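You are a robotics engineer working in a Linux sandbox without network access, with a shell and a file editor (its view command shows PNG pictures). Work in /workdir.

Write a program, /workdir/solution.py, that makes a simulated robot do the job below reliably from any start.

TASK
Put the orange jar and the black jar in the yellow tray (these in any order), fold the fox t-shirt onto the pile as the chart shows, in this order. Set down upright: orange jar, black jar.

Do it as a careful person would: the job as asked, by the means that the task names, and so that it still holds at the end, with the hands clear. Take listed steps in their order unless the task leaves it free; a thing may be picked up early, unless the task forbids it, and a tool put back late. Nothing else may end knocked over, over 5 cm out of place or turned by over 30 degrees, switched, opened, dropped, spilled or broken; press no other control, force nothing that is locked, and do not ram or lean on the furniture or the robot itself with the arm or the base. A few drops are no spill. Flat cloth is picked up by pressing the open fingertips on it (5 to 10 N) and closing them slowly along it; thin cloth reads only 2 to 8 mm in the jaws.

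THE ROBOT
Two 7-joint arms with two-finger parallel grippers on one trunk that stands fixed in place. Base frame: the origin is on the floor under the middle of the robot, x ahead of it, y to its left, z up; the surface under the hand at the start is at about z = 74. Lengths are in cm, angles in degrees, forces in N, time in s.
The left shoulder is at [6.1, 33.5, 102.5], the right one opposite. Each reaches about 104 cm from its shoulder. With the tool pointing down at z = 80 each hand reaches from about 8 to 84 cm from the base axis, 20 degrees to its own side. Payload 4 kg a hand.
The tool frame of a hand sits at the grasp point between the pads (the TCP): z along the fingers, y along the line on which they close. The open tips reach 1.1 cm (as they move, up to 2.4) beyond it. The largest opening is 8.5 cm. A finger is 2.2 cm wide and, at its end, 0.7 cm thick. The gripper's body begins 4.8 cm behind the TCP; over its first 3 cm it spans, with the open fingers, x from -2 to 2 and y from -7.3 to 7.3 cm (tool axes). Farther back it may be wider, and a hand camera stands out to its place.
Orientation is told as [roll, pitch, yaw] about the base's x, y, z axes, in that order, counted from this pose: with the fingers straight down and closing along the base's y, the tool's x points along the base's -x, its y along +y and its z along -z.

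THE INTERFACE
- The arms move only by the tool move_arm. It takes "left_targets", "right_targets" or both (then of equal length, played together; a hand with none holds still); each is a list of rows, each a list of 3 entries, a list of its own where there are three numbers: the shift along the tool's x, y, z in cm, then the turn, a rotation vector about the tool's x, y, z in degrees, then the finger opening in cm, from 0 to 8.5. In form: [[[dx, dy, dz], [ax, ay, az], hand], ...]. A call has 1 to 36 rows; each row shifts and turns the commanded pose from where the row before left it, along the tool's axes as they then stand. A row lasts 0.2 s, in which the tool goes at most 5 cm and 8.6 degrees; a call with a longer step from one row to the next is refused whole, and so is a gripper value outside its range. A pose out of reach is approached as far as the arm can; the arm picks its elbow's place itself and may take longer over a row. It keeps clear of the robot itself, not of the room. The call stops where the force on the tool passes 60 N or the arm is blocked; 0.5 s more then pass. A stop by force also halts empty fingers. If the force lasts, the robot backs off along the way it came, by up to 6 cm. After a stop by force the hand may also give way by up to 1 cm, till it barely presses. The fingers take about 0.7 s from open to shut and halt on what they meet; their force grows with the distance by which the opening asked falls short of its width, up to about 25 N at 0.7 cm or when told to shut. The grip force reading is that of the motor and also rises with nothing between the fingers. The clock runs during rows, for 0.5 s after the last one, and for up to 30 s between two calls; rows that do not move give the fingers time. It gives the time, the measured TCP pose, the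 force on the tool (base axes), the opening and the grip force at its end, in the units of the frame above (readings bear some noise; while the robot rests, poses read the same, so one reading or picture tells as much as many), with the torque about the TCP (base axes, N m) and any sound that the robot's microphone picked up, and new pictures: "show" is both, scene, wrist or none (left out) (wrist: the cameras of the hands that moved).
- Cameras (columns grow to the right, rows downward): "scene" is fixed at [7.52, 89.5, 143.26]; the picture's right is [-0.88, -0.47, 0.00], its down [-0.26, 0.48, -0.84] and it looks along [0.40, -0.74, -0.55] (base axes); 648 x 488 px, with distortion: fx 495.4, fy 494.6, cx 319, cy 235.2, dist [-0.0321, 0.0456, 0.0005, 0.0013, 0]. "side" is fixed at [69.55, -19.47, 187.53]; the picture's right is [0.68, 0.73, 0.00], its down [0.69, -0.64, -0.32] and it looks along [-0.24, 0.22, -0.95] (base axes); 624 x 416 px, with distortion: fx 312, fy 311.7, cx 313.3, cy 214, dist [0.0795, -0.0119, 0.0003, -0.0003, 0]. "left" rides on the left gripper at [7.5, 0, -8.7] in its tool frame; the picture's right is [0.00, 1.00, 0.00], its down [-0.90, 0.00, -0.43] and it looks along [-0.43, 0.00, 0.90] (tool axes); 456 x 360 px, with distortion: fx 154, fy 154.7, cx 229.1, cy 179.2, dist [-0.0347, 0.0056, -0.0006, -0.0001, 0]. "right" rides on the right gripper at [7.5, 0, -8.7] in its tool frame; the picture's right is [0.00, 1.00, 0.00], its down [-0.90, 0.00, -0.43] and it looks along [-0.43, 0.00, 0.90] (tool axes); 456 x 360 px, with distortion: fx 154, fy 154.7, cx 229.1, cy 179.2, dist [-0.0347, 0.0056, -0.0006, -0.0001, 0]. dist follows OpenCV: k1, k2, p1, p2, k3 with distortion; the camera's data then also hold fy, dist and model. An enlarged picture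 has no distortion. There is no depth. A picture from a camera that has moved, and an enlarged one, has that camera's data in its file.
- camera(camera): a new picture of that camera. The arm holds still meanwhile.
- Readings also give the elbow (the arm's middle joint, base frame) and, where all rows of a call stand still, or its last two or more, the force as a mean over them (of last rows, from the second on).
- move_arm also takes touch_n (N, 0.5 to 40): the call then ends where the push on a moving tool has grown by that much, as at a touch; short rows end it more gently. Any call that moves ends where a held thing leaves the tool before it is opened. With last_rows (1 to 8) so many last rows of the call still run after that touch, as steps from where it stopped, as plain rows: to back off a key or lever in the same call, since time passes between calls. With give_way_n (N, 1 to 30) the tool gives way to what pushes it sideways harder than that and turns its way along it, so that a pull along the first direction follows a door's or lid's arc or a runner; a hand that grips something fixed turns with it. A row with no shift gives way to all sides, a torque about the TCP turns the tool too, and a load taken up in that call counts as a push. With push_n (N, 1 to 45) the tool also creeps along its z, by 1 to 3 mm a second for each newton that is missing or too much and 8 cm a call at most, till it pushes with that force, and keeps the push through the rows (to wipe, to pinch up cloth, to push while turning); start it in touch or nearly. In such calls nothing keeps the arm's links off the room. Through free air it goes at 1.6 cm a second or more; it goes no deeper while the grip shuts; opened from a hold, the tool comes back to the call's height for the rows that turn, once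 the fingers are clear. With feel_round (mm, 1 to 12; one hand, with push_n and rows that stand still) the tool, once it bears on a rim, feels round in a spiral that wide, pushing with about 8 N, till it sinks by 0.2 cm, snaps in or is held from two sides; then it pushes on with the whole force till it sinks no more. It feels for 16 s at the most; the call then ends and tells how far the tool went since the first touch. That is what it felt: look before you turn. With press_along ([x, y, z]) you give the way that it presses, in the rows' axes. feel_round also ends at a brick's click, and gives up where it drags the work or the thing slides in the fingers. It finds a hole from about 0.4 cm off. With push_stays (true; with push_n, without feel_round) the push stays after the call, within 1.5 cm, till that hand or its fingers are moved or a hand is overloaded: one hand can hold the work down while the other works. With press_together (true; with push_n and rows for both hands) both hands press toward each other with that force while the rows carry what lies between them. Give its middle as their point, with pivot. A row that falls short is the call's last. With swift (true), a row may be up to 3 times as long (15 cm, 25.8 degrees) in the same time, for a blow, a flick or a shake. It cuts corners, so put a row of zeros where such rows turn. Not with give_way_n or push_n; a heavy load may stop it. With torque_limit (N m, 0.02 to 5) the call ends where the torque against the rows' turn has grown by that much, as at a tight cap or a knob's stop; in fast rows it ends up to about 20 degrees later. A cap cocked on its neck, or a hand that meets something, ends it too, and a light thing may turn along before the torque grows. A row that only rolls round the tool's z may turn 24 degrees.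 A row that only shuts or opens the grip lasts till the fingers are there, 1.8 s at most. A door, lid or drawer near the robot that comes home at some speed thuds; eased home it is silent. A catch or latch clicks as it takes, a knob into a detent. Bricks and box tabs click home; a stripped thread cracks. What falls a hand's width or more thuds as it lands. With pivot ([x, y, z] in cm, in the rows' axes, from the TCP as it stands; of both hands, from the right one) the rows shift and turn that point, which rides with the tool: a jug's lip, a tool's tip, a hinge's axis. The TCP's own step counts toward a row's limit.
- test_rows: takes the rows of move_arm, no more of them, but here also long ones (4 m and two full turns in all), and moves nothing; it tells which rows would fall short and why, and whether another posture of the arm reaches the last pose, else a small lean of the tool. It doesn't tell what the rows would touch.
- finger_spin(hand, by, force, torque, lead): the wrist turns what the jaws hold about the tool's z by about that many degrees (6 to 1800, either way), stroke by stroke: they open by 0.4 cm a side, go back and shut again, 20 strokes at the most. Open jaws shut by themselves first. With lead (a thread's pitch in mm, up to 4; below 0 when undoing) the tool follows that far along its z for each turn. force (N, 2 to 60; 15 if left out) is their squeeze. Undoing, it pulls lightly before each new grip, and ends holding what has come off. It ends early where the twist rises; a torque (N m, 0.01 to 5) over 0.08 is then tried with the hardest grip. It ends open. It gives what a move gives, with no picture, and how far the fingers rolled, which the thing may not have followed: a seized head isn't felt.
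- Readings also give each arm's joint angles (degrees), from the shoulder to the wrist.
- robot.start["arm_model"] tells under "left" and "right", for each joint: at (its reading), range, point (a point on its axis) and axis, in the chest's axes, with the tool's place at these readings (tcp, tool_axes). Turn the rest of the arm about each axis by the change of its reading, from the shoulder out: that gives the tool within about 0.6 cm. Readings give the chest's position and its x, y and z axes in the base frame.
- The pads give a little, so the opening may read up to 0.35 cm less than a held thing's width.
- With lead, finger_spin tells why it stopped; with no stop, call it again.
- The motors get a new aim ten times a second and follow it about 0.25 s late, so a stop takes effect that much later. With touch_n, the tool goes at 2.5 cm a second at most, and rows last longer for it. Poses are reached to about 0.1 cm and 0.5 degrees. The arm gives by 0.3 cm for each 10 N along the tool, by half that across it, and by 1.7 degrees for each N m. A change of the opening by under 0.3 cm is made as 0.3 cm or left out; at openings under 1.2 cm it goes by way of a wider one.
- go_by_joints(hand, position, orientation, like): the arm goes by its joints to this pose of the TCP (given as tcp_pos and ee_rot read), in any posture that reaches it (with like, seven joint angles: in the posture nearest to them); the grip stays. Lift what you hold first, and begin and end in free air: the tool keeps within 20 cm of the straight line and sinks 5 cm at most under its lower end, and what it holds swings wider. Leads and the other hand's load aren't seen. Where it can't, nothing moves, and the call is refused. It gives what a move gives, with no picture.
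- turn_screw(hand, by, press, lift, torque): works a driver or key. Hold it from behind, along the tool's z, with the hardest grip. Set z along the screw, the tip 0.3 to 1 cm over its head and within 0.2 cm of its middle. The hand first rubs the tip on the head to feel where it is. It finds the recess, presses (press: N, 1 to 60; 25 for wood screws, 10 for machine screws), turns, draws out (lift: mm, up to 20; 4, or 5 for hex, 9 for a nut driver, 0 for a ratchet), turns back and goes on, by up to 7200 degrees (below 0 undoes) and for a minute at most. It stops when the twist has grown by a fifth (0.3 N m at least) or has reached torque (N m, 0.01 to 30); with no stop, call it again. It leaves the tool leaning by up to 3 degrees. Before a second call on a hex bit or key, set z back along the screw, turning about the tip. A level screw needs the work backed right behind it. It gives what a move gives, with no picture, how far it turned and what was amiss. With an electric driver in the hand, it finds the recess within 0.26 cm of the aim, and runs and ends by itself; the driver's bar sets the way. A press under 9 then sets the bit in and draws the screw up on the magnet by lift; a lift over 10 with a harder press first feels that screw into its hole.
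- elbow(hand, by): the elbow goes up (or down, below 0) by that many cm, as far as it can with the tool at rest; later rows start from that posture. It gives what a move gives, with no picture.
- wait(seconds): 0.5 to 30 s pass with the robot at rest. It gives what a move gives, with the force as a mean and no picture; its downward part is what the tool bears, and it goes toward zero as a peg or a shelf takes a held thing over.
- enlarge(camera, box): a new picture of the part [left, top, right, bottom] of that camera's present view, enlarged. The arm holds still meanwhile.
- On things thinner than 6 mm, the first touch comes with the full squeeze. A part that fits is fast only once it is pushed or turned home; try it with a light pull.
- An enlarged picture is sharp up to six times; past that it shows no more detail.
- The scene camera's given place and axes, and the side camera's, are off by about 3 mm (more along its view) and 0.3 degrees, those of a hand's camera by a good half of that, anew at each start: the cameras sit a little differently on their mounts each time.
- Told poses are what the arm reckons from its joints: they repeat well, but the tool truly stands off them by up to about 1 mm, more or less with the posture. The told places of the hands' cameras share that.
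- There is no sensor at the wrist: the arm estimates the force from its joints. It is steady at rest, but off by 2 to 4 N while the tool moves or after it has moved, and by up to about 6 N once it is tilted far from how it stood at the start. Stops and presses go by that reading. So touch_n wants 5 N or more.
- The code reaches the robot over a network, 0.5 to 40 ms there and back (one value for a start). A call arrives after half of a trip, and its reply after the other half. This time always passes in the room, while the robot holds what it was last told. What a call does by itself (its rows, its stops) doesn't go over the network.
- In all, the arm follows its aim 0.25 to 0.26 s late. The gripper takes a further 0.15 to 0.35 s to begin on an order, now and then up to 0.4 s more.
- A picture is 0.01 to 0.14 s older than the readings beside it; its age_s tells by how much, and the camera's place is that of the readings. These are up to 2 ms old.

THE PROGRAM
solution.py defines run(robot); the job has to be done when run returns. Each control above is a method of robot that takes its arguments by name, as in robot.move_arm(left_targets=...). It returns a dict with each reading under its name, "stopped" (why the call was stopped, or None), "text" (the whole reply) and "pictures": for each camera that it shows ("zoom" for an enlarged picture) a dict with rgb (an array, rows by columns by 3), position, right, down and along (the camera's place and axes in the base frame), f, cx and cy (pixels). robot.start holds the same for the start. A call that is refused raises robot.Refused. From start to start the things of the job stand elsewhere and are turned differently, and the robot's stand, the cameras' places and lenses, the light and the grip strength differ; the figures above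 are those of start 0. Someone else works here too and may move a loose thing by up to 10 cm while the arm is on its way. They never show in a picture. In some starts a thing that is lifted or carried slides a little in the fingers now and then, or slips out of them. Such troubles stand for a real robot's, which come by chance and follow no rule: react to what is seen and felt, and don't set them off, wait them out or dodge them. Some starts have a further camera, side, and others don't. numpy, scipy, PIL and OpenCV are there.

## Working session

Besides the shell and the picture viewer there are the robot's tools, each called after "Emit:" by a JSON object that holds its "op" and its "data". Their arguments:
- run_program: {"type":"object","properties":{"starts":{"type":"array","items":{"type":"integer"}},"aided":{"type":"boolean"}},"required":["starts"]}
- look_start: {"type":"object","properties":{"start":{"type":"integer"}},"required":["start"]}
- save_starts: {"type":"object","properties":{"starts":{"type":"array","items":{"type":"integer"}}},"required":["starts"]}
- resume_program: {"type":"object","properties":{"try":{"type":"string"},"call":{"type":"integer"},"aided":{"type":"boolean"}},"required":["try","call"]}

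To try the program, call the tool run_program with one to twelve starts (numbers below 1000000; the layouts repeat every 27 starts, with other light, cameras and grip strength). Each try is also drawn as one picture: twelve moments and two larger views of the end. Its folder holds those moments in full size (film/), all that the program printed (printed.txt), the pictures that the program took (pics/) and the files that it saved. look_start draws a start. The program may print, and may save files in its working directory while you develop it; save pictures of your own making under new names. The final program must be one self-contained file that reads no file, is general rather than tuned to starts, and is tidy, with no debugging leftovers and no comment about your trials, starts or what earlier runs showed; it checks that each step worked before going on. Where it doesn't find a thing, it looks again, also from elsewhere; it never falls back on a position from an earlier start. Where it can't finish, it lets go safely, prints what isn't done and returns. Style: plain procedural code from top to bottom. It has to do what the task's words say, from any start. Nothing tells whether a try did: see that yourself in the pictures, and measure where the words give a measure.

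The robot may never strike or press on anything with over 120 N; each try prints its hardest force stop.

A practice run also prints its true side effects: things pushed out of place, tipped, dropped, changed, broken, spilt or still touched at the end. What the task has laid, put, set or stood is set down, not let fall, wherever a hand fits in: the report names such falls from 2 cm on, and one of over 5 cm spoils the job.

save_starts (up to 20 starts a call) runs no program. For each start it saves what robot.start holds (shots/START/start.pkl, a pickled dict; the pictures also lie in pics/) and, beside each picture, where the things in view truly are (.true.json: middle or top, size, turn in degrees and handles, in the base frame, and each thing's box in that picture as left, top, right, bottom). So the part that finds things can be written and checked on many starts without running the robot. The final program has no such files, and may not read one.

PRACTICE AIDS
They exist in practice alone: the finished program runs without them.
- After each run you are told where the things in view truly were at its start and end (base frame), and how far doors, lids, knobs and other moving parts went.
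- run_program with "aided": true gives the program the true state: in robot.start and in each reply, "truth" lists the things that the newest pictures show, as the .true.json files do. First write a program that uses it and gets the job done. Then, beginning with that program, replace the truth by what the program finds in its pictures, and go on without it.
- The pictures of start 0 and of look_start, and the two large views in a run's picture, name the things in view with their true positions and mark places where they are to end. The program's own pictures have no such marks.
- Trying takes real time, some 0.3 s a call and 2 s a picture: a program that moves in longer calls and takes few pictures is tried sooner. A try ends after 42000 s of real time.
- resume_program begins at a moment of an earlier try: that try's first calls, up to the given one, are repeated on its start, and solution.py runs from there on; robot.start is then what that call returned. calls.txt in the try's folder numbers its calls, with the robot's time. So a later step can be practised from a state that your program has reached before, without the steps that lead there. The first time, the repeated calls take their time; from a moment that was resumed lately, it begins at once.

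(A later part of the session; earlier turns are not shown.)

View /workdir/tmp/a.jpg

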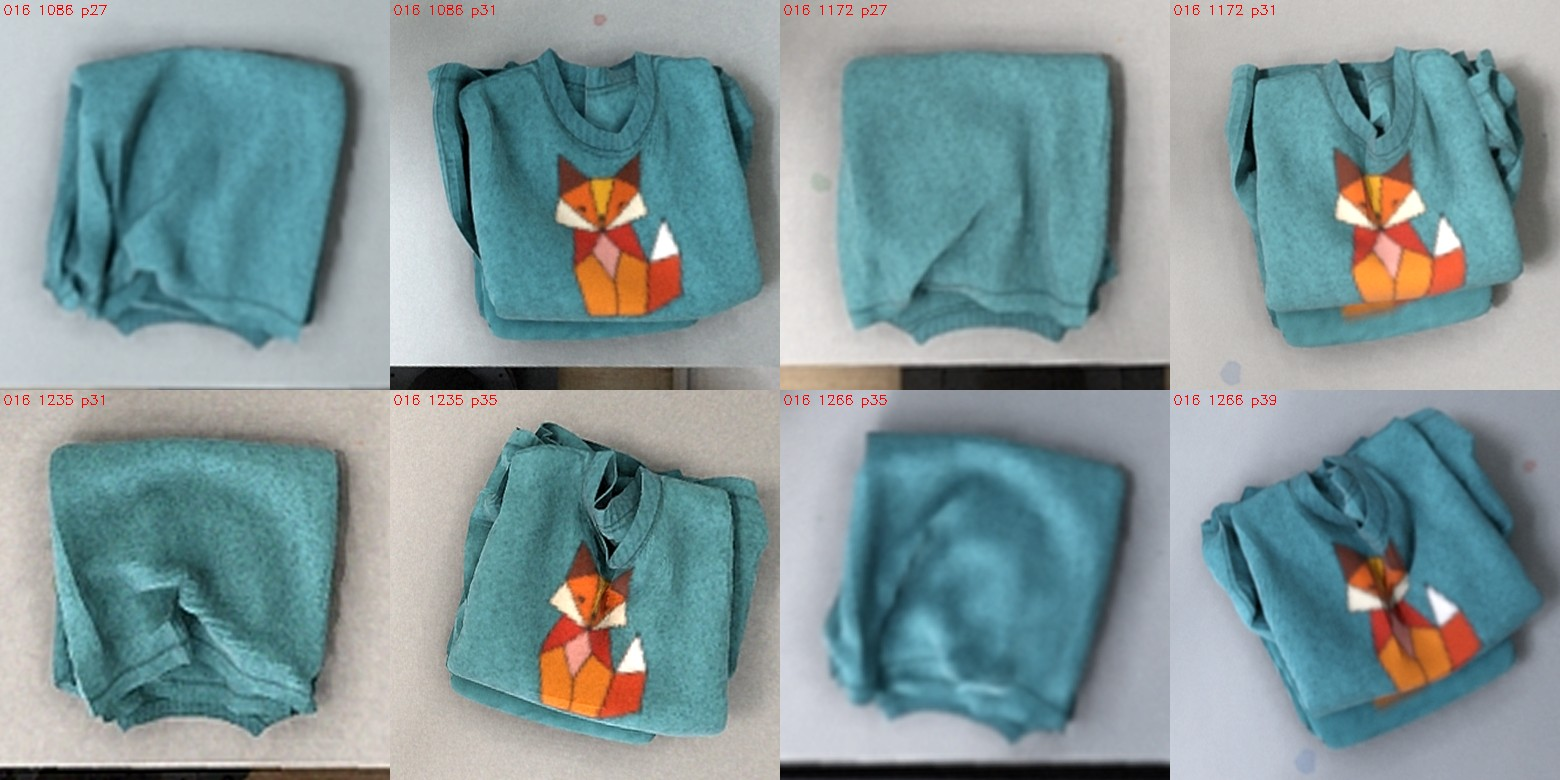

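```bash
cd /workdir && ls -la . src dev runs && wc -l src/*
```

```text
.:
total 112
drwxr-xr-x  10 agent agent  4096 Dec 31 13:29 .
drwxr-xr-x  22 root  root   4096 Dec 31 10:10 ..
drwxr-xr-x   2 agent agent  4096 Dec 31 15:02 __pycache__
drwxr-xr-x   2 agent agent  4096 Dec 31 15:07 dev
drwxr-xr-x   2 agent agent  4096 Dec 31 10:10 pics
drwxr-xr-x 105 agent agent  4096 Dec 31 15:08 runs
drwxr-xr-x  32 agent agent  4096 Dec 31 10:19 shots
-rw-r--r--   1 agent agent 63304 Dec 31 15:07 solution.py
drwxr-xr-x   2 agent agent  4096 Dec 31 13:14 src
drwxr-xr-x   3 agent agent  4096 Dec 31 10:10 start0
drwxr-xr-x   3 agent agent  4096 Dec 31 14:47 tmp

dev:
total 132
drwxr-xr-x  2 agent agent 4096 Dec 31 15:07 .
drwxr-xr-x 10 agent agent 4096 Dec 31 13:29 ..
-rw-r--r--  1 agent agent  909 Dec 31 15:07 build.py
-rw-r--r--  1 agent agent 2526 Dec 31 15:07 dbg.py
-rw-r--r--  1 agent agent 1072 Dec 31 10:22 e1.py
-rw-r--r--  1 agent agent  504 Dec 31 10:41 e2.py
-rw-r--r--  1 agent agent 2783 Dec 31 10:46 e3.py
-rw-r--r--  1 agent agent  554 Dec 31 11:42 e4.py
-rw-r--r--  1 agent agent  927 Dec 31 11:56 e5.py
-rw-r--r--  1 agent agent  891 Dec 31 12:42 e6.py
-rw-r--r--  1 agent agent 1483 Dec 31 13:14 e7.py
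-rw-r--r--  1 agent agent 1719 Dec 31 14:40 e8.py
-rw-r--r--  1 agent agent 1799 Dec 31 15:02 e9.py
-rw-r--r--  1 agent agent  467 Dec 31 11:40 ed.py
-rw-r--r--  1 agent agent  735 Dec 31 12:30 elb.py
-rw-r--r--  1 agent agent 1839 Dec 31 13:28 fake.py
-rw-r--r--  1 agent agent 1535 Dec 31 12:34 ik.py
-rw-r--r--  1 agent agent  819 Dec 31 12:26 last.py
-rwxr-xr-x  1 agent agent  324 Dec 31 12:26 lg.sh
-rw-r--r--  1 agent agent 2780 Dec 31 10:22 lib0.py
-rw-r--r--  1 agent agent  682 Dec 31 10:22 mon.py
-rw-r--r--  1 agent agent  462 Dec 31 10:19 mont.py
-rw-r--r--  1 agent agent 1342 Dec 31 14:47 off.py
-rw-r--r--  1 agent agent  801 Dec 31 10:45 ov.py
-rw-r--r--  1 agent agent 1335 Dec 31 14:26 stage.py
-rw-r--r--  1 agent agent  697 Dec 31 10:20 summ.py
-rw-r--r--  1 agent agent  798 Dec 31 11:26 t1.py
-rw-r--r--  1 agent agent  556 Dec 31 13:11 t2.py
-rw-r--r--  1 agent agent  408 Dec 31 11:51 t3.py
-rw-r--r--  1 agent agent  946 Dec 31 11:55 t4.py
-rw-r--r--  1 agent agent  692 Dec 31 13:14 t5.py
-rw-r--r--  1 agent agent  959 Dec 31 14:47 t6.py
-rw-r--r--  1 agent agent  479 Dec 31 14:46 t7.py

runs:
total 420
drwxr-xr-x 105 agent agent 4096 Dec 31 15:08 .
drwxr-xr-x  10 agent agent 4096 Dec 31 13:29 ..
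drwxr-xr-x   4 agent agent 4096 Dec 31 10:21 003_start2
drwxr-xr-x   4 agent agent 4096 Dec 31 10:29 004_start15
drwxr-xr-x   4 agent agent 4096 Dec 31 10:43 005_start15
drwxr-xr-x   4 agent agent 4096 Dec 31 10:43 005_start16
drwxr-xr-x   4 agent agent 4096 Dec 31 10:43 005_start17
drwxr-xr-x   4 agent agent 4096 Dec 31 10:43 005_start18
drwxr-xr-x   4 agent agent 4096 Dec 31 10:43 005_start19
drwxr-xr-x   4 agent agent 4096 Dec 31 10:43 005_start20
drwxr-xr-x   4 agent agent 4096 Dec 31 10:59 006_start13
drwxr-xr-x   4 agent agent 4096 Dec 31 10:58 006_start14
drwxr-xr-x   4 agent agent 4096 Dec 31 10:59 006_start15
drwxr-xr-x   4 agent agent 4096 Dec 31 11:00 006_start33
drwxr-xr-x   4 agent agent 4096 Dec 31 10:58 006_start41
drwxr-xr-x   4 agent agent 4096 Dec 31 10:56 006_start42
drwxr-xr-x   4 agent agent 4096 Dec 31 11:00 006_start6
drwxr-xr-x   4 agent agent 4096 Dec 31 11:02 006_start60
drwxr-xr-x   4 agent agent 4096 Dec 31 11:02 006_start68
drwxr-xr-x   4 agent agent 4096 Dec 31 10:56 006_start69
drwxr-xr-x   4 agent agent 4096 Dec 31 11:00 006_start95
drwxr-xr-x   4 agent agent 4096 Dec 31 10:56 006_start96
drwxr-xr-x   4 agent agent 4096 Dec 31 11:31 007_start0
drwxr-xr-x   4 agent agent 4096 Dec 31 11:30 007_start11
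drwxr-xr-x   4 agent agent 4096 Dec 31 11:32 007_start12
drwxr-xr-x   4 agent agent 4096 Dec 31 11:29 007_start14
drwxr-xr-x   4 agent agent 4096 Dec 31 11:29 007_start18
drwxr-xr-x   4 agent agent 4096 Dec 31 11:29 007_start19
drwxr-xr-x   4 agent agent 4096 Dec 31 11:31 007_start20
drwxr-xr-x   4 agent agent 4096 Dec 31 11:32 007_start24
drwxr-xr-x   4 agent agent 4096 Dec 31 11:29 007_start26
drwxr-xr-x   4 agent agent 4096 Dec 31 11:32 007_start4
drwxr-xr-x   4 agent agent 4096 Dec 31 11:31 007_start7
drwxr-xr-x   4 agent agent 4096 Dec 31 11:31 007_start9
drwxr-xr-x   4 agent agent 4096 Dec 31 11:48 008_start122
drwxr-xr-x   4 agent agent 4096 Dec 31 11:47 008_start31
drwxr-xr-x   4 agent agent 4096 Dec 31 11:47 008_start35
drwxr-xr-x   4 agent agent 4096 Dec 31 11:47 008_start36
drwxr-xr-x   4 agent agent 4096 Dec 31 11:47 008_start38
drwxr-xr-x   4 agent agent 4096 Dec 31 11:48 008_start39
drwxr-xr-x   4 agent agent 4096 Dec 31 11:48 008_start44
drwxr-xr-x   4 agent agent 4096 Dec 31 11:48 008_start45
drwxr-xr-x   4 agent agent 4096 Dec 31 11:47 008_start46
drwxr-xr-x   4 agent agent 4096 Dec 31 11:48 008_start47
drwxr-xr-x   4 agent agent 4096 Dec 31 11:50 008_start51
drwxr-xr-x   4 agent agent 4096 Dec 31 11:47 008_start53
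drwxr-xr-x   4 agent agent 4096 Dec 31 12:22 009_start324
drwxr-xr-x   4 agent agent 4096 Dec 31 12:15 009_start357
drwxr-xr-x   4 agent agent 4096 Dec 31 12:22 009_start386
drwxr-xr-x   4 agent agent 4096 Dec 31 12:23 009_start409
drwxr-xr-x   4 agent agent 4096 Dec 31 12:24 009_start444
drwxr-xr-x   4 agent agent 4096 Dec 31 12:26 009_start461
drwxr-xr-x   4 agent agent 4096 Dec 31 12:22 009_start510
drwxr-xr-x   4 agent agent 4096 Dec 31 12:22 009_start530
drwxr-xr-x   4 agent agent 4096 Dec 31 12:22 009_start547
drwxr-xr-x   4 agent agent 4096 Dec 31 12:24 009_start576
drwxr-xr-x   4 agent agent 4096 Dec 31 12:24 009_start613
drwxr-xr-x   4 agent agent 4096 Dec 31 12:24 009_start641
drwxr-xr-x   4 agent agent 4096 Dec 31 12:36 010_start21
drwxr-xr-x   4 agent agent 4096 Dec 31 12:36 010_start9
drwxr-xr-x   4 agent agent 4096 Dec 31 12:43 011_start14
drwxr-xr-x   4 agent agent 4096 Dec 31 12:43 011_start21
drwxr-xr-x   4 agent agent 4096 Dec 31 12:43 011_start24
drwxr-xr-x   4 agent agent 4096 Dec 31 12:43 011_start35
drwxr-xr-x   4 agent agent 4096 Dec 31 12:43 011_start4
drwxr-xr-x   4 agent agent 4096 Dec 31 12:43 011_start9
drwxr-xr-x   4 agent agent 4096 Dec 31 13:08 012_start14
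drwxr-xr-x   4 agent agent 4096 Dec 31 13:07 012_start9
drwxr-xr-x   4 agent agent 4096 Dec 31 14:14 013_start648
drwxr-xr-x   4 agent agent 4096 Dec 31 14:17 013_start677
drwxr-xr-x   4 agent agent 4096 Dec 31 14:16 013_start706
drwxr-xr-x   4 agent agent 4096 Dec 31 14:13 013_start735
drwxr-xr-x   4 agent agent 4096 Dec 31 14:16 013_start765
drwxr-xr-x   4 agent agent 4096 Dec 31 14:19 013_start795
drwxr-xr-x   4 agent agent 4096 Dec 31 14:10 013_start824
drwxr-xr-x   4 agent agent 4096 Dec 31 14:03 013_start854
drwxr-xr-x   4 agent agent 4096 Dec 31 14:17 013_start883
drwxr-xr-x   4 agent agent 4096 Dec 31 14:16 013_start911
drwxr-xr-x   4 agent agent 4096 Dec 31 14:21 013_start942
drwxr-xr-x   4 agent agent 4096 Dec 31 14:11 013_start952
drwxr-xr-x   4 agent agent 4096 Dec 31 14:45 014_start9
drwxr-xr-x   4 agent agent 4096 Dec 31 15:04 015_start1000
drwxr-xr-x   4 agent agent 4096 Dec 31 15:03 015_start1029
drwxr-xr-x   4 agent agent 4096 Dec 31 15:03 015_start1058
drwxr-xr-x   4 agent agent 4096 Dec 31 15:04 015_start1086
drwxr-xr-x   4 agent agent 4096 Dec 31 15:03 015_start1114
drwxr-xr-x   4 agent agent 4096 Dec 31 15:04 015_start1144
drwxr-xr-x   4 agent agent 4096 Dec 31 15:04 015_start1172
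drwxr-xr-x   4 agent agent 4096 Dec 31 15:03 015_start1201
drwxr-xr-x   4 agent agent 4096 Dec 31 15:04 015_start1235
drwxr-xr-x   4 agent agent 4096 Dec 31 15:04 015_start1266
drwxr-xr-x   4 agent agent 4096 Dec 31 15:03 015_start1295
drwxr-xr-x   4 agent agent 4096 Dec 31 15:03 015_start972
drwxr-xr-x   4 agent agent 4096 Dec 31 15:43 016_start1000
drwxr-xr-x   4 agent agent 4096 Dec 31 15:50 016_start1029
drwxr-xr-x   4 agent agent 4096 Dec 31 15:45 016_start1058
drwxr-xr-x   4 agent agent 4096 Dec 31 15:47 016_start1086
drwxr-xr-x   4 agent agent 4096 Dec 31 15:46 016_start1114
drwxr-xr-x   4 agent agent 4096 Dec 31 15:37 016_start1144
drwxr-xr-x   4 agent agent 4096 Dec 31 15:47 016_start1172
drwxr-xr-x   4 agent agent 4096 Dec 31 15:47 016_start1201
drwxr-xr-x   4 agent agent 4096 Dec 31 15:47 016_start1235
drwxr-xr-x   4 agent agent 4096 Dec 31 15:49 016_start1266
drwxr-xr-x   4 agent agent 4096 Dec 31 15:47 016_start1295
drwxr-xr-x   4 agent agent 4096 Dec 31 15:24 016_start972

src:
total 76
drwxr-xr-x  2 agent agent  4096 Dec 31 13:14 .
drwxr-xr-x 10 agent agent  4096 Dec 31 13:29 ..
-rw-r--r--  1 agent agent  9760 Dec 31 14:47 a_motion.py
-rw-r--r--  1 agent agent  7608 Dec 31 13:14 b_pictures.py
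-rw-r--r--  1 agent agent  9935 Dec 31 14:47 c_room.py
-rw-r--r--  1 agent agent 11338 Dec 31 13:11 d_jars.py
-rw-r--r--  1 agent agent  5783 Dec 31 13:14 e_cloth.py
-rw-r--r--  1 agent agent  3766 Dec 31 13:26 f_spread.py
-rw-r--r--  1 agent agent 10789 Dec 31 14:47 g_fold.py
  244 src/a_motion.py
  167 src/b_pictures.py
  210 src/c_room.py
  222 src/d_jars.py
  120 src/e_cloth.py
   68 src/f_spread.py
  197 src/g_fold.py
 1228 total
```

```bash
cd /workdir && cat src/a_motion.py src/b_pictures.py
```

```text
import itertools

import cv2
import numpy as np
from scipy import ndimage, optimize
from scipy.spatial.transform import Rotation

HANDS = ("left", "right")
TABLE = 74.0
SHOULDER = {"left": np.array([6.1, 33.5, 102.5]), "right": np.array([6.1, -33.5, 102.5])}
UPPER_ARM, FOREARM, HAND_LENGTH = 42.1, 31.4, 31.0

state = {}


class Unfinished(Exception):
    """A step of the job could not be done."""


# ---------------------------------------------------------------- geometry

def unit(degrees):
    return np.array([np.cos(np.radians(degrees)), np.sin(np.radians(degrees))])


def bearing(vector):
    return float(np.degrees(np.arctan2(vector[1], vector[0])))


def wrap(degrees, period=360.0):
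    return (degrees + period / 2) % period - period / 2


def norm(vector):
    return float(np.linalg.norm(vector))


def at(xy, height):
    """The point over xy at a height above the table."""
    return np.array([xy[0], xy[1], TABLE + height])


def to_world(frame, local):
    """A frame is (x, y, angle) on the table; local points are (along, to the left)."""
    return np.asarray(frame[:2]) + np.asarray(local, float) @ np.array([unit(frame[2]), unit(frame[2] + 90)])


def to_local(frame, points):
    return (np.asarray(points, float)[..., :2] - frame[:2]) @ np.array([unit(frame[2]), unit(frame[2] + 90)]).T


# ---------------------------------------------------------------- arms
# A pose is [x, y, z, heading, lean x, lean y, opening]. The heading is the side on which
# the hand's camera sits; the lean tilts the fingers from straight down, in degrees.

def tool_axes(pose):
    x = unit(pose[3])
    upright = np.array([[x[0], x[1], 0], [x[1], -x[0], 0], [0, 0, -1]])
    return cv2.Rodrigues(np.radians([pose[5], -pose[4], 0]))[0] @ upright


def outward(hand, point):
    return bearing(np.asarray(point)[:2] - SHOULDER[hand][:2])


def wrist_of(pose):
    return pose[:3] - HAND_LENGTH * tool_axes(pose)[:, 2]


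def strain(hand, pose):
    """Above zero where the arm would be too stretched or its wrist too bent."""
    line = wrist_of(pose) - SHOULDER[hand]
    span = norm(line)
    slope = np.arcsin(line[2] / span)
    slope -= np.arccos(np.clip((span ** 2 + FOREARM ** 2 - UPPER_ARM ** 2) / (2 * span * FOREARM), -1, 1))
    forearm = np.append(unit(bearing(line)) * np.cos(slope), np.sin(slope))
    bend = np.degrees(np.arccos(np.clip(forearm @ tool_axes(pose)[:, 2], -1, 1)))
    return max(span - 71.5, (bend - 112) / 3)


def make_pose(hand, point, heading, opening, lean=(0, 0)):
    """A pose at the point, leaning outward as much as the arm needs to get there."""
    for extra in range(0, 100, 2):
        pose = np.array([*point, heading, *(np.asarray(lean) + extra * unit(outward(hand, point))), opening], float)
        if strain(hand, pose) <= 0:
            break
    centre = outward(hand, wrist_of(pose))
    pose[3] = centre + wrap(heading - centre)
    return pose


def measured_pose(hand):
    reading = state["reading"]
    axes = Rotation.from_euler("xyz", reading[hand + "_ee_rot"], degrees=True).as_matrix() * [-1, 1, -1]
    lean = unit(bearing(axes[:, 2])) * np.degrees(np.arccos(np.clip(-axes[2, 2], -1, 1)))
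    heading = bearing(Rotation.from_rotvec([-lean[1], lean[0], 0], degrees=True).apply(axes[:, 0]))
    pose = np.array([*reading[hand + "_tcp_pos"], heading, *lean, state["opening"][hand]])
    roll = reading[hand + "_joint angles"][6] * (1 if hand == "right" else -1)
    centre = outward(hand, wrist_of(pose)) + roll
    pose[3] = centre + wrap(heading - centre)
    return pose


def pose_of(hand):
    return state["aim"][hand].copy()


def width_of(hand):
    return state["reading"][hand + "_width"]


def changed(pose, shift=(0, 0, 0), opening=None):
    pose = pose.copy()
    pose[:3] += shift
    if opening is not None:
        pose[6] = opening
    return pose


def move(ways, pace=4.8, **options):
    """Takes each hand through its poses, at most pace cm a row; the hands keep in step."""
    ways = {hand: np.atleast_2d(way) for hand, way in ways.items()}
    legs = max(len(way) for way in ways.values())
    paces = np.broadcast_to(pace, legs)
    if paces.max() > 5:
        options["swift"] = True
    track = {hand: [pose_of(hand)] for hand in ways}
    for leg in range(legs):
        ends = {hand: way[min(leg, len(way) - 1)] for hand, way in ways.items()}
        count = 1
        for hand, end in ends.items():
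            gap = end - track[hand][-1]
            turn = np.hypot(gap[3], norm(gap[4:6])) + 0.4 * min(abs(gap[3]), norm(gap[4:6]))
            roll = abs(gap[3] - outward(hand, wrist_of(end)) + outward(hand, wrist_of(track[hand][-1])))
            count = max(count, int(np.ceil(max(norm(gap[:3]) / paces[leg], turn / (12 if paces[leg] > 5 else 8.4), roll / 10.5))))
        for hand, end in ends.items():
            track[hand] += [changed(pose, opening=end[6]) for pose in np.linspace(track[hand][-1], end, count + 1)[1:]]
    rows = {hand: [] for hand in ways}
    for hand, poses in track.items():
        axes = [tool_axes(pose) for pose in poses]
        for i in range(len(poses) - 1):
            shift = axes[i].T @ (poses[i + 1][:3] - poses[i][:3])
            turn = Rotation.from_matrix(axes[i].T @ axes[i + 1]).as_rotvec(degrees=True)
            rows[hand].append([shift.tolist(), turn.tolist(), float(poses[i + 1][6])])
    for first in range(0, len(rows[hand]), 36):
        targets = {hand + "_targets": part[first:first + 36] for hand, part in rows.items()}
        state["reading"] = state["robot"].move_arm(**targets, **options)
        if state["reading"]["stopped"]:
            break
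    arrived = not state["reading"]["stopped"]
    for hand in ways:
        end = track[hand][-1]
        state["opening"][hand] = end[6]
        actual = measured_pose(hand)
        miss = norm(actual[:3] - end[:3]) + 0.1 * norm(actual[3:6] - end[3:6])
        slack = 1.0 if end[2] < TABLE + 3.2 else 0.22
        state["aim"][hand] = end if miss < slack and not state["reading"]["stopped"] else actual
        arrived = arrived and miss < 1.5
    log_move(ways, track)  #DBG
    return arrived


def swivel_of(hand):
    """How far the elbow has swung sideways about the line from the shoulder to the wrist."""
    line = wrist_of(measured_pose(hand)) - SHOULDER[hand]
    side = np.append(unit(bearing(line) + 90), 0)
    elbow = np.asarray(state["reading"][hand + "_elbow"]) - SHOULDER[hand]
    return abs(bearing([elbow @ np.cross(line / norm(line), side), elbow @ side]))


def go_upright(hand, pose):
    """Takes a hand to a pose in free air, in the posture with the elbow up and ahead."""
    side = 1 if hand == "right" else -1
    ahead = outward(hand, wrist_of(pose))
    angles = Rotation.from_matrix(tool_axes(pose) * [-1, 1, -1]).as_euler("xyz", degrees=True)
    try:
        state["reading"] = state["robot"].go_by_joints(
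            hand=hand, position=pose[:3].tolist(), orientation=angles.tolist(),
            like=[side * ahead, 25, 0, 75, 0, 85, side * float(wrap(pose[3] - ahead))])
        state["aim"][hand] = measured_pose(hand)
    except state["robot"].Refused:
        move({hand: pose})
    log("  go_upright", hand, state["reading"][hand + "_joint angles"])  #DBG


def raise_elbow(hand):
    if swivel_of(hand) > 17:
        try:
            state["reading"] = state["robot"].elbow(hand=hand, by=20)
        except state["robot"].Refused:
            return
        if norm(measured_pose(hand)[:3] - pose_of(hand)[:3]) > 0.22:
            state["aim"][hand] = measured_pose(hand)
        log("  elbow", hand, state["reading"][hand + "_joint angles"])  #DBG


def travel(ways):
    """Moves empty hands through free air, one after the other if they would meet, and keeps their elbows up."""
    for hand in ways:
        if abs(state["reading"][hand + "_joint angles"][2]) > 60 and pose_of(hand)[2] > TABLE + 20:
            go_upright(hand, pose_of(hand))
        raise_elbow(hand)
    turns = [list(ways)]
    if len(ways) == 2:
        tracks = [np.vstack([pose_of(hand), ways[hand]]) for hand in HANDS]
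        tracks = [np.pad(track, [(0, max(map(len, tracks)) - len(track)), (0, 0)], "edge") for track in tracks]
        tracks = [np.vstack([np.linspace(*leg, 5) for leg in zip(track, track[1:])]) for track in tracks]
        left, right = ([arm_balls(hand, pose) for pose in track] for hand, track in zip(HANDS, tracks))
        gaps = np.minimum([[gap_between(one, other) for other in right] for one in left], 5)
        turns = max((gaps.diagonal().min() + 0.5, [HANDS]), (min(*gaps[:, 0], *gaps[-1]), [["left"], ["right"]]),
                    (min(*gaps[0], *gaps[:, -1]), [["right"], ["left"]]), key=lambda choice: choice[0])
        if turns[0] < 5 or len(turns[1]) > 1: log("  turns", *turns)  #DBG
        turns = turns[1]
    arrived = all([move({hand: ways[hand] for hand in hands}, pace=9) for hands in turns])
    for hand in ways:
        raise_elbow(hand)
    return arrived


def other_than(hand):
    return HANDS[1 - HANDS.index(hand)]


def tip_height(pose):
    """How far the lowest fingertip corner lies under the TCP."""
    reach = 2.4 - 5.7 * (1 - np.sqrt(1 - ((pose[6] / 2 - 0.55) / 5.7) ** 2))
    x, y, z = tool_axes(pose)[2]
    return -z * reach + 1.1 * abs(x) + (pose[6] / 2 + 0.7) * abs(y)


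def tips_at(pose, height):
    pose = pose.copy()
    pose[2] = TABLE + height + tip_height(pose)
    return pose


def begin(robot):
    state.clear()
    state.update(robot=robot, reading=robot.start)
    state["opening"] = {hand: min(8.5, robot.start[hand + "_width"]) for hand in HANDS}
    state["opening"] = {hand: w if robot.start[hand + "_grip_force"] < 5 else 0 for hand, w in state["opening"].items()}  #DBG
    state["aim"] = {hand: measured_pose(hand) for hand in HANDS}


# ---------------------------------------------------------------- pictures
# Pictures are redrawn as maps of a level plane: rows run along x, columns along y.

CELL = 0.2
MAP_ORIGIN = np.array([12.0, -105.0])
MAP_SHAPE = (500, 1000)
MAP_XY = np.stack(np.indices(MAP_SHAPE), -1).astype(np.float32) * CELL + MAP_ORIGIN.astype(np.float32)


def take_picture(camera, box=None):
    if box is None:
        reply = state["robot"].camera(camera=camera)
    else:
        reply = state["robot"].enlarge(camera=camera, box=[int(round(edge)) for edge in box])
    log_truth(reply)  #DBG
    return reply["pictures"][camera if box is None else "zoom"]


def project(picture, points):
    """Pixel columns and rows of points in the base frame; far outside for those not in view."""
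    axes = np.array([picture["right"], picture["down"], picture["along"]], np.float32)
    local = (np.asarray(points, np.float32) - np.asarray(picture["position"], np.float32)) @ axes.T
    depth = np.maximum(local[..., 2], 1e-3)
    x, y = np.clip(local[..., 0] / depth, -3, 3), np.clip(local[..., 1] / depth, -3, 3)
    if picture.get("dist") is not None:
        k1, k2, p1, p2, k3 = (float(k) for k in picture["dist"])
        r2 = x * x + y * y
        gain = np.where(r2 < 5, 1 + r2 * (k1 + r2 * (k2 + r2 * k3)), 1)
        x, y = x * gain + 2 * p1 * x * y + p2 * (r2 + 2 * x * x), y * gain + p1 * (r2 + 2 * y * y) + 2 * p2 * x * y
    return np.stack([picture["cx"] + picture["f"] * x, picture["cy"] + picture.get("fy", picture["f"]) * y], -1)


def to_map(picture, height, layer=None):
    """The picture, or a layer made from it, drawn onto the plane at that height above the table."""
    points = np.dstack([MAP_XY, np.full(MAP_SHAPE, TABLE + height, np.float32)])
    pixels = project(picture, points).astype(np.float32)
    return cv2.remap(picture["rgb"] if layer is None else layer.astype(np.float32), pixels, None, cv2.INTER_LINEAR)


def aimed_picture(hand, centre, radius, height=0.0):
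    """An enlarged picture of a patch of the table, from the part of the view that the fingers leave free."""
    whole = take_picture(hand)
    rows, columns = whole["rgb"].shape[:2]
    ring = project(whole, [at(np.asarray(centre)[:2] + radius * unit(angle), height) for angle in range(0, 360, 30)])
    free = free_rows(whole)
    low, high = np.maximum(ring.min(0), 0), np.minimum(ring.max(0), [columns, free])
    tall = np.clip(max(high[1] - low[1], (high[0] - low[0]) * rows / columns), rows / 6, free)
    half = np.array([tall * columns / rows, tall]) / 2
    middle = np.clip((low + high) / 2, half, [columns, free] - half)
    return take_picture(hand, [*(middle - half), *(middle + half)])


def free_rows(picture):
    """The rows of a hand's picture that lie above its fingers."""
    return int(picture["cy"] + 0.07 * picture["f"])


def colours(hand, picture):
    """Layers that tell how teal, orange, yellow, dark or table-like each pixel is: positive means yes."""
    rgb = cv2.GaussianBlur(picture["rgb"].astype(np.float32), (0, 0), 0.7)
    seen = np.zeros(rgb.shape[:2], bool)
    seen[1:max(free_rows(picture), 2), 1:-1] = True
    seen[-1] = False
    samples = rgb[seen][::7]
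    if hand not in state.setdefault("cast", {}):
        bright = samples[samples.min(1) >= np.median(samples.min(1))]
        state["cast"][hand] = np.median(bright / bright.mean(1, keepdims=True), 0)
    samples = samples / state["cast"][hand]
    plain = samples[(np.ptp(samples, axis=1) < 0.12 * samples.max(1)) & (samples.min(1) > 50)]
    rgb /= np.median(plain, 0) * state["cast"][hand] if len(plain) > 200 else 150 * state["cast"][hand]
    red, green, blue = rgb.transpose(2, 0, 1)
    top = rgb.max(2) + 0.08
    layers = {
        "teal": (np.minimum(green, 1.1 * blue) - red) / top - 0.18,
        "warm": (red - blue) / top - 0.42,
        "orange": np.minimum((red - blue) / top - 0.36, (red - green) / top - 0.26),
        "yellow": np.minimum((green - blue) / top - 0.28, 0.27 - (red - green) / top),
        "dark": np.log(0.8 / (top + 2 * np.maximum(red - blue, 0))),
        "table": np.minimum(rgb.min(2) - 0.5, 0.14 - np.ptp(rgb, axis=2) / top),
        "light": rgb.mean(2),
        "seen": np.ones_like(top),
    }
    return {name: layer * seen for name, layer in layers.items()}


def look(hand, centre=None, radius=None, height=0.0):
    """A view: a new picture of a hand's camera with its colour layers."""
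    picture = take_picture(hand) if centre is None else aimed_picture(hand, centre, radius, height)
    picture["hand"] = hand; save_pic(picture, sys._getframe(1).f_code.co_name)  #DBG
    return {**picture, **colours(hand, picture)}


def mask_of(view, colour, height=0.0):
    return to_map(view, height, view[colour]) > 0


def disc(radius):
    size = 2 * int(round(radius / CELL)) + 1
    return cv2.getStructuringElement(cv2.MORPH_ELLIPSE, (size, size))


def grown(mask, radius):
    """The mask widened by a radius in cm, or narrowed if that is negative."""
    return (cv2.dilate if radius > 0 else cv2.erode)(mask.astype(np.uint8), disc(abs(radius))) > 0


def blobs(mask, least):
    """The connected parts of a mask with at least that many square cm, the largest first."""
    _, labels, stats, _ = cv2.connectedComponentsWithStats(mask.astype(np.uint8))
    areas = stats[1:, cv2.CC_STAT_AREA] * CELL ** 2
    return [labels == i + 1 for i in np.argsort(-areas)[:8] if areas[i] >= least]


def area_of(mask):
    return np.count_nonzero(mask) * CELL ** 2


def outline_of(mask):
    """The outer contour of a mask's largest part, anticlockwise seen from above."""
    contours, _ = cv2.findContours(mask.astype(np.uint8), cv2.RETR_EXTERNAL, cv2.CHAIN_APPROX_NONE)
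    points = (max(contours, key=cv2.contourArea)[:, 0, ::-1] * CELL + MAP_ORIGIN).astype(np.float32)
    return points if cv2.contourArea(points, True) > 0 else points[::-1].copy()


def drawn(polygon):
    cells = np.round((np.asarray(polygon) - MAP_ORIGIN)[:, ::-1] / CELL * 16).astype(np.int32)
    return cv2.fillPoly(np.zeros(MAP_SHAPE, np.uint8), [cells], 1, shift=4) > 0


def distances_to(mask):
    """A map of the distance to a mask's border, negative inside it."""
    inside = mask.astype(np.uint8)
    return (cv2.distanceTransform(1 - inside, cv2.DIST_L2, 5) - cv2.distanceTransform(inside, cv2.DIST_L2, 5)) * CELL


def hull_of(points):
    return cv2.convexHull(np.ascontiguousarray(points, np.float32))[:, 0]


def evenly_round(polygon, count):
    closed = np.vstack([polygon, polygon[:1]])
    way = np.append(0, np.cumsum(np.linalg.norm(np.diff(closed, axis=0), axis=1)))
    return np.column_stack([np.interp(np.arange(count) * way[-1] / count, way, part) for part in closed.T])


def sample(layer, points):
    cells = (np.asarray(points) - MAP_ORIGIN) / CELL
    return ndimage.map_coordinates(layer, [cells[..., 0], cells[..., 1]], order=1, mode="nearest")


def box_around(points):
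    """The frame, length and width of the smallest rectangle around the points."""
    centre, size, angle = cv2.minAreaRect(np.ascontiguousarray(points, np.float32))
    return np.array([*centre, angle + (90 if size[1] > size[0] else 0)]), max(size), min(size)


def rectangle(frame, length, width):
    return to_world(frame, np.array([[1, 1], [-1, 1], [-1, -1], [1, -1]]) * [length / 2, width / 2])


def hidden_by(view, footprint, height):
    """The part of the table that a block on this footprint covers in a view."""
    eye = np.asarray(view["position"])
    top = eye[:2] + (footprint - eye[:2]) * (eye[2] - TABLE) / (eye[2] - TABLE - height)
    return drawn(hull_of(np.vstack([footprint, top])))
```

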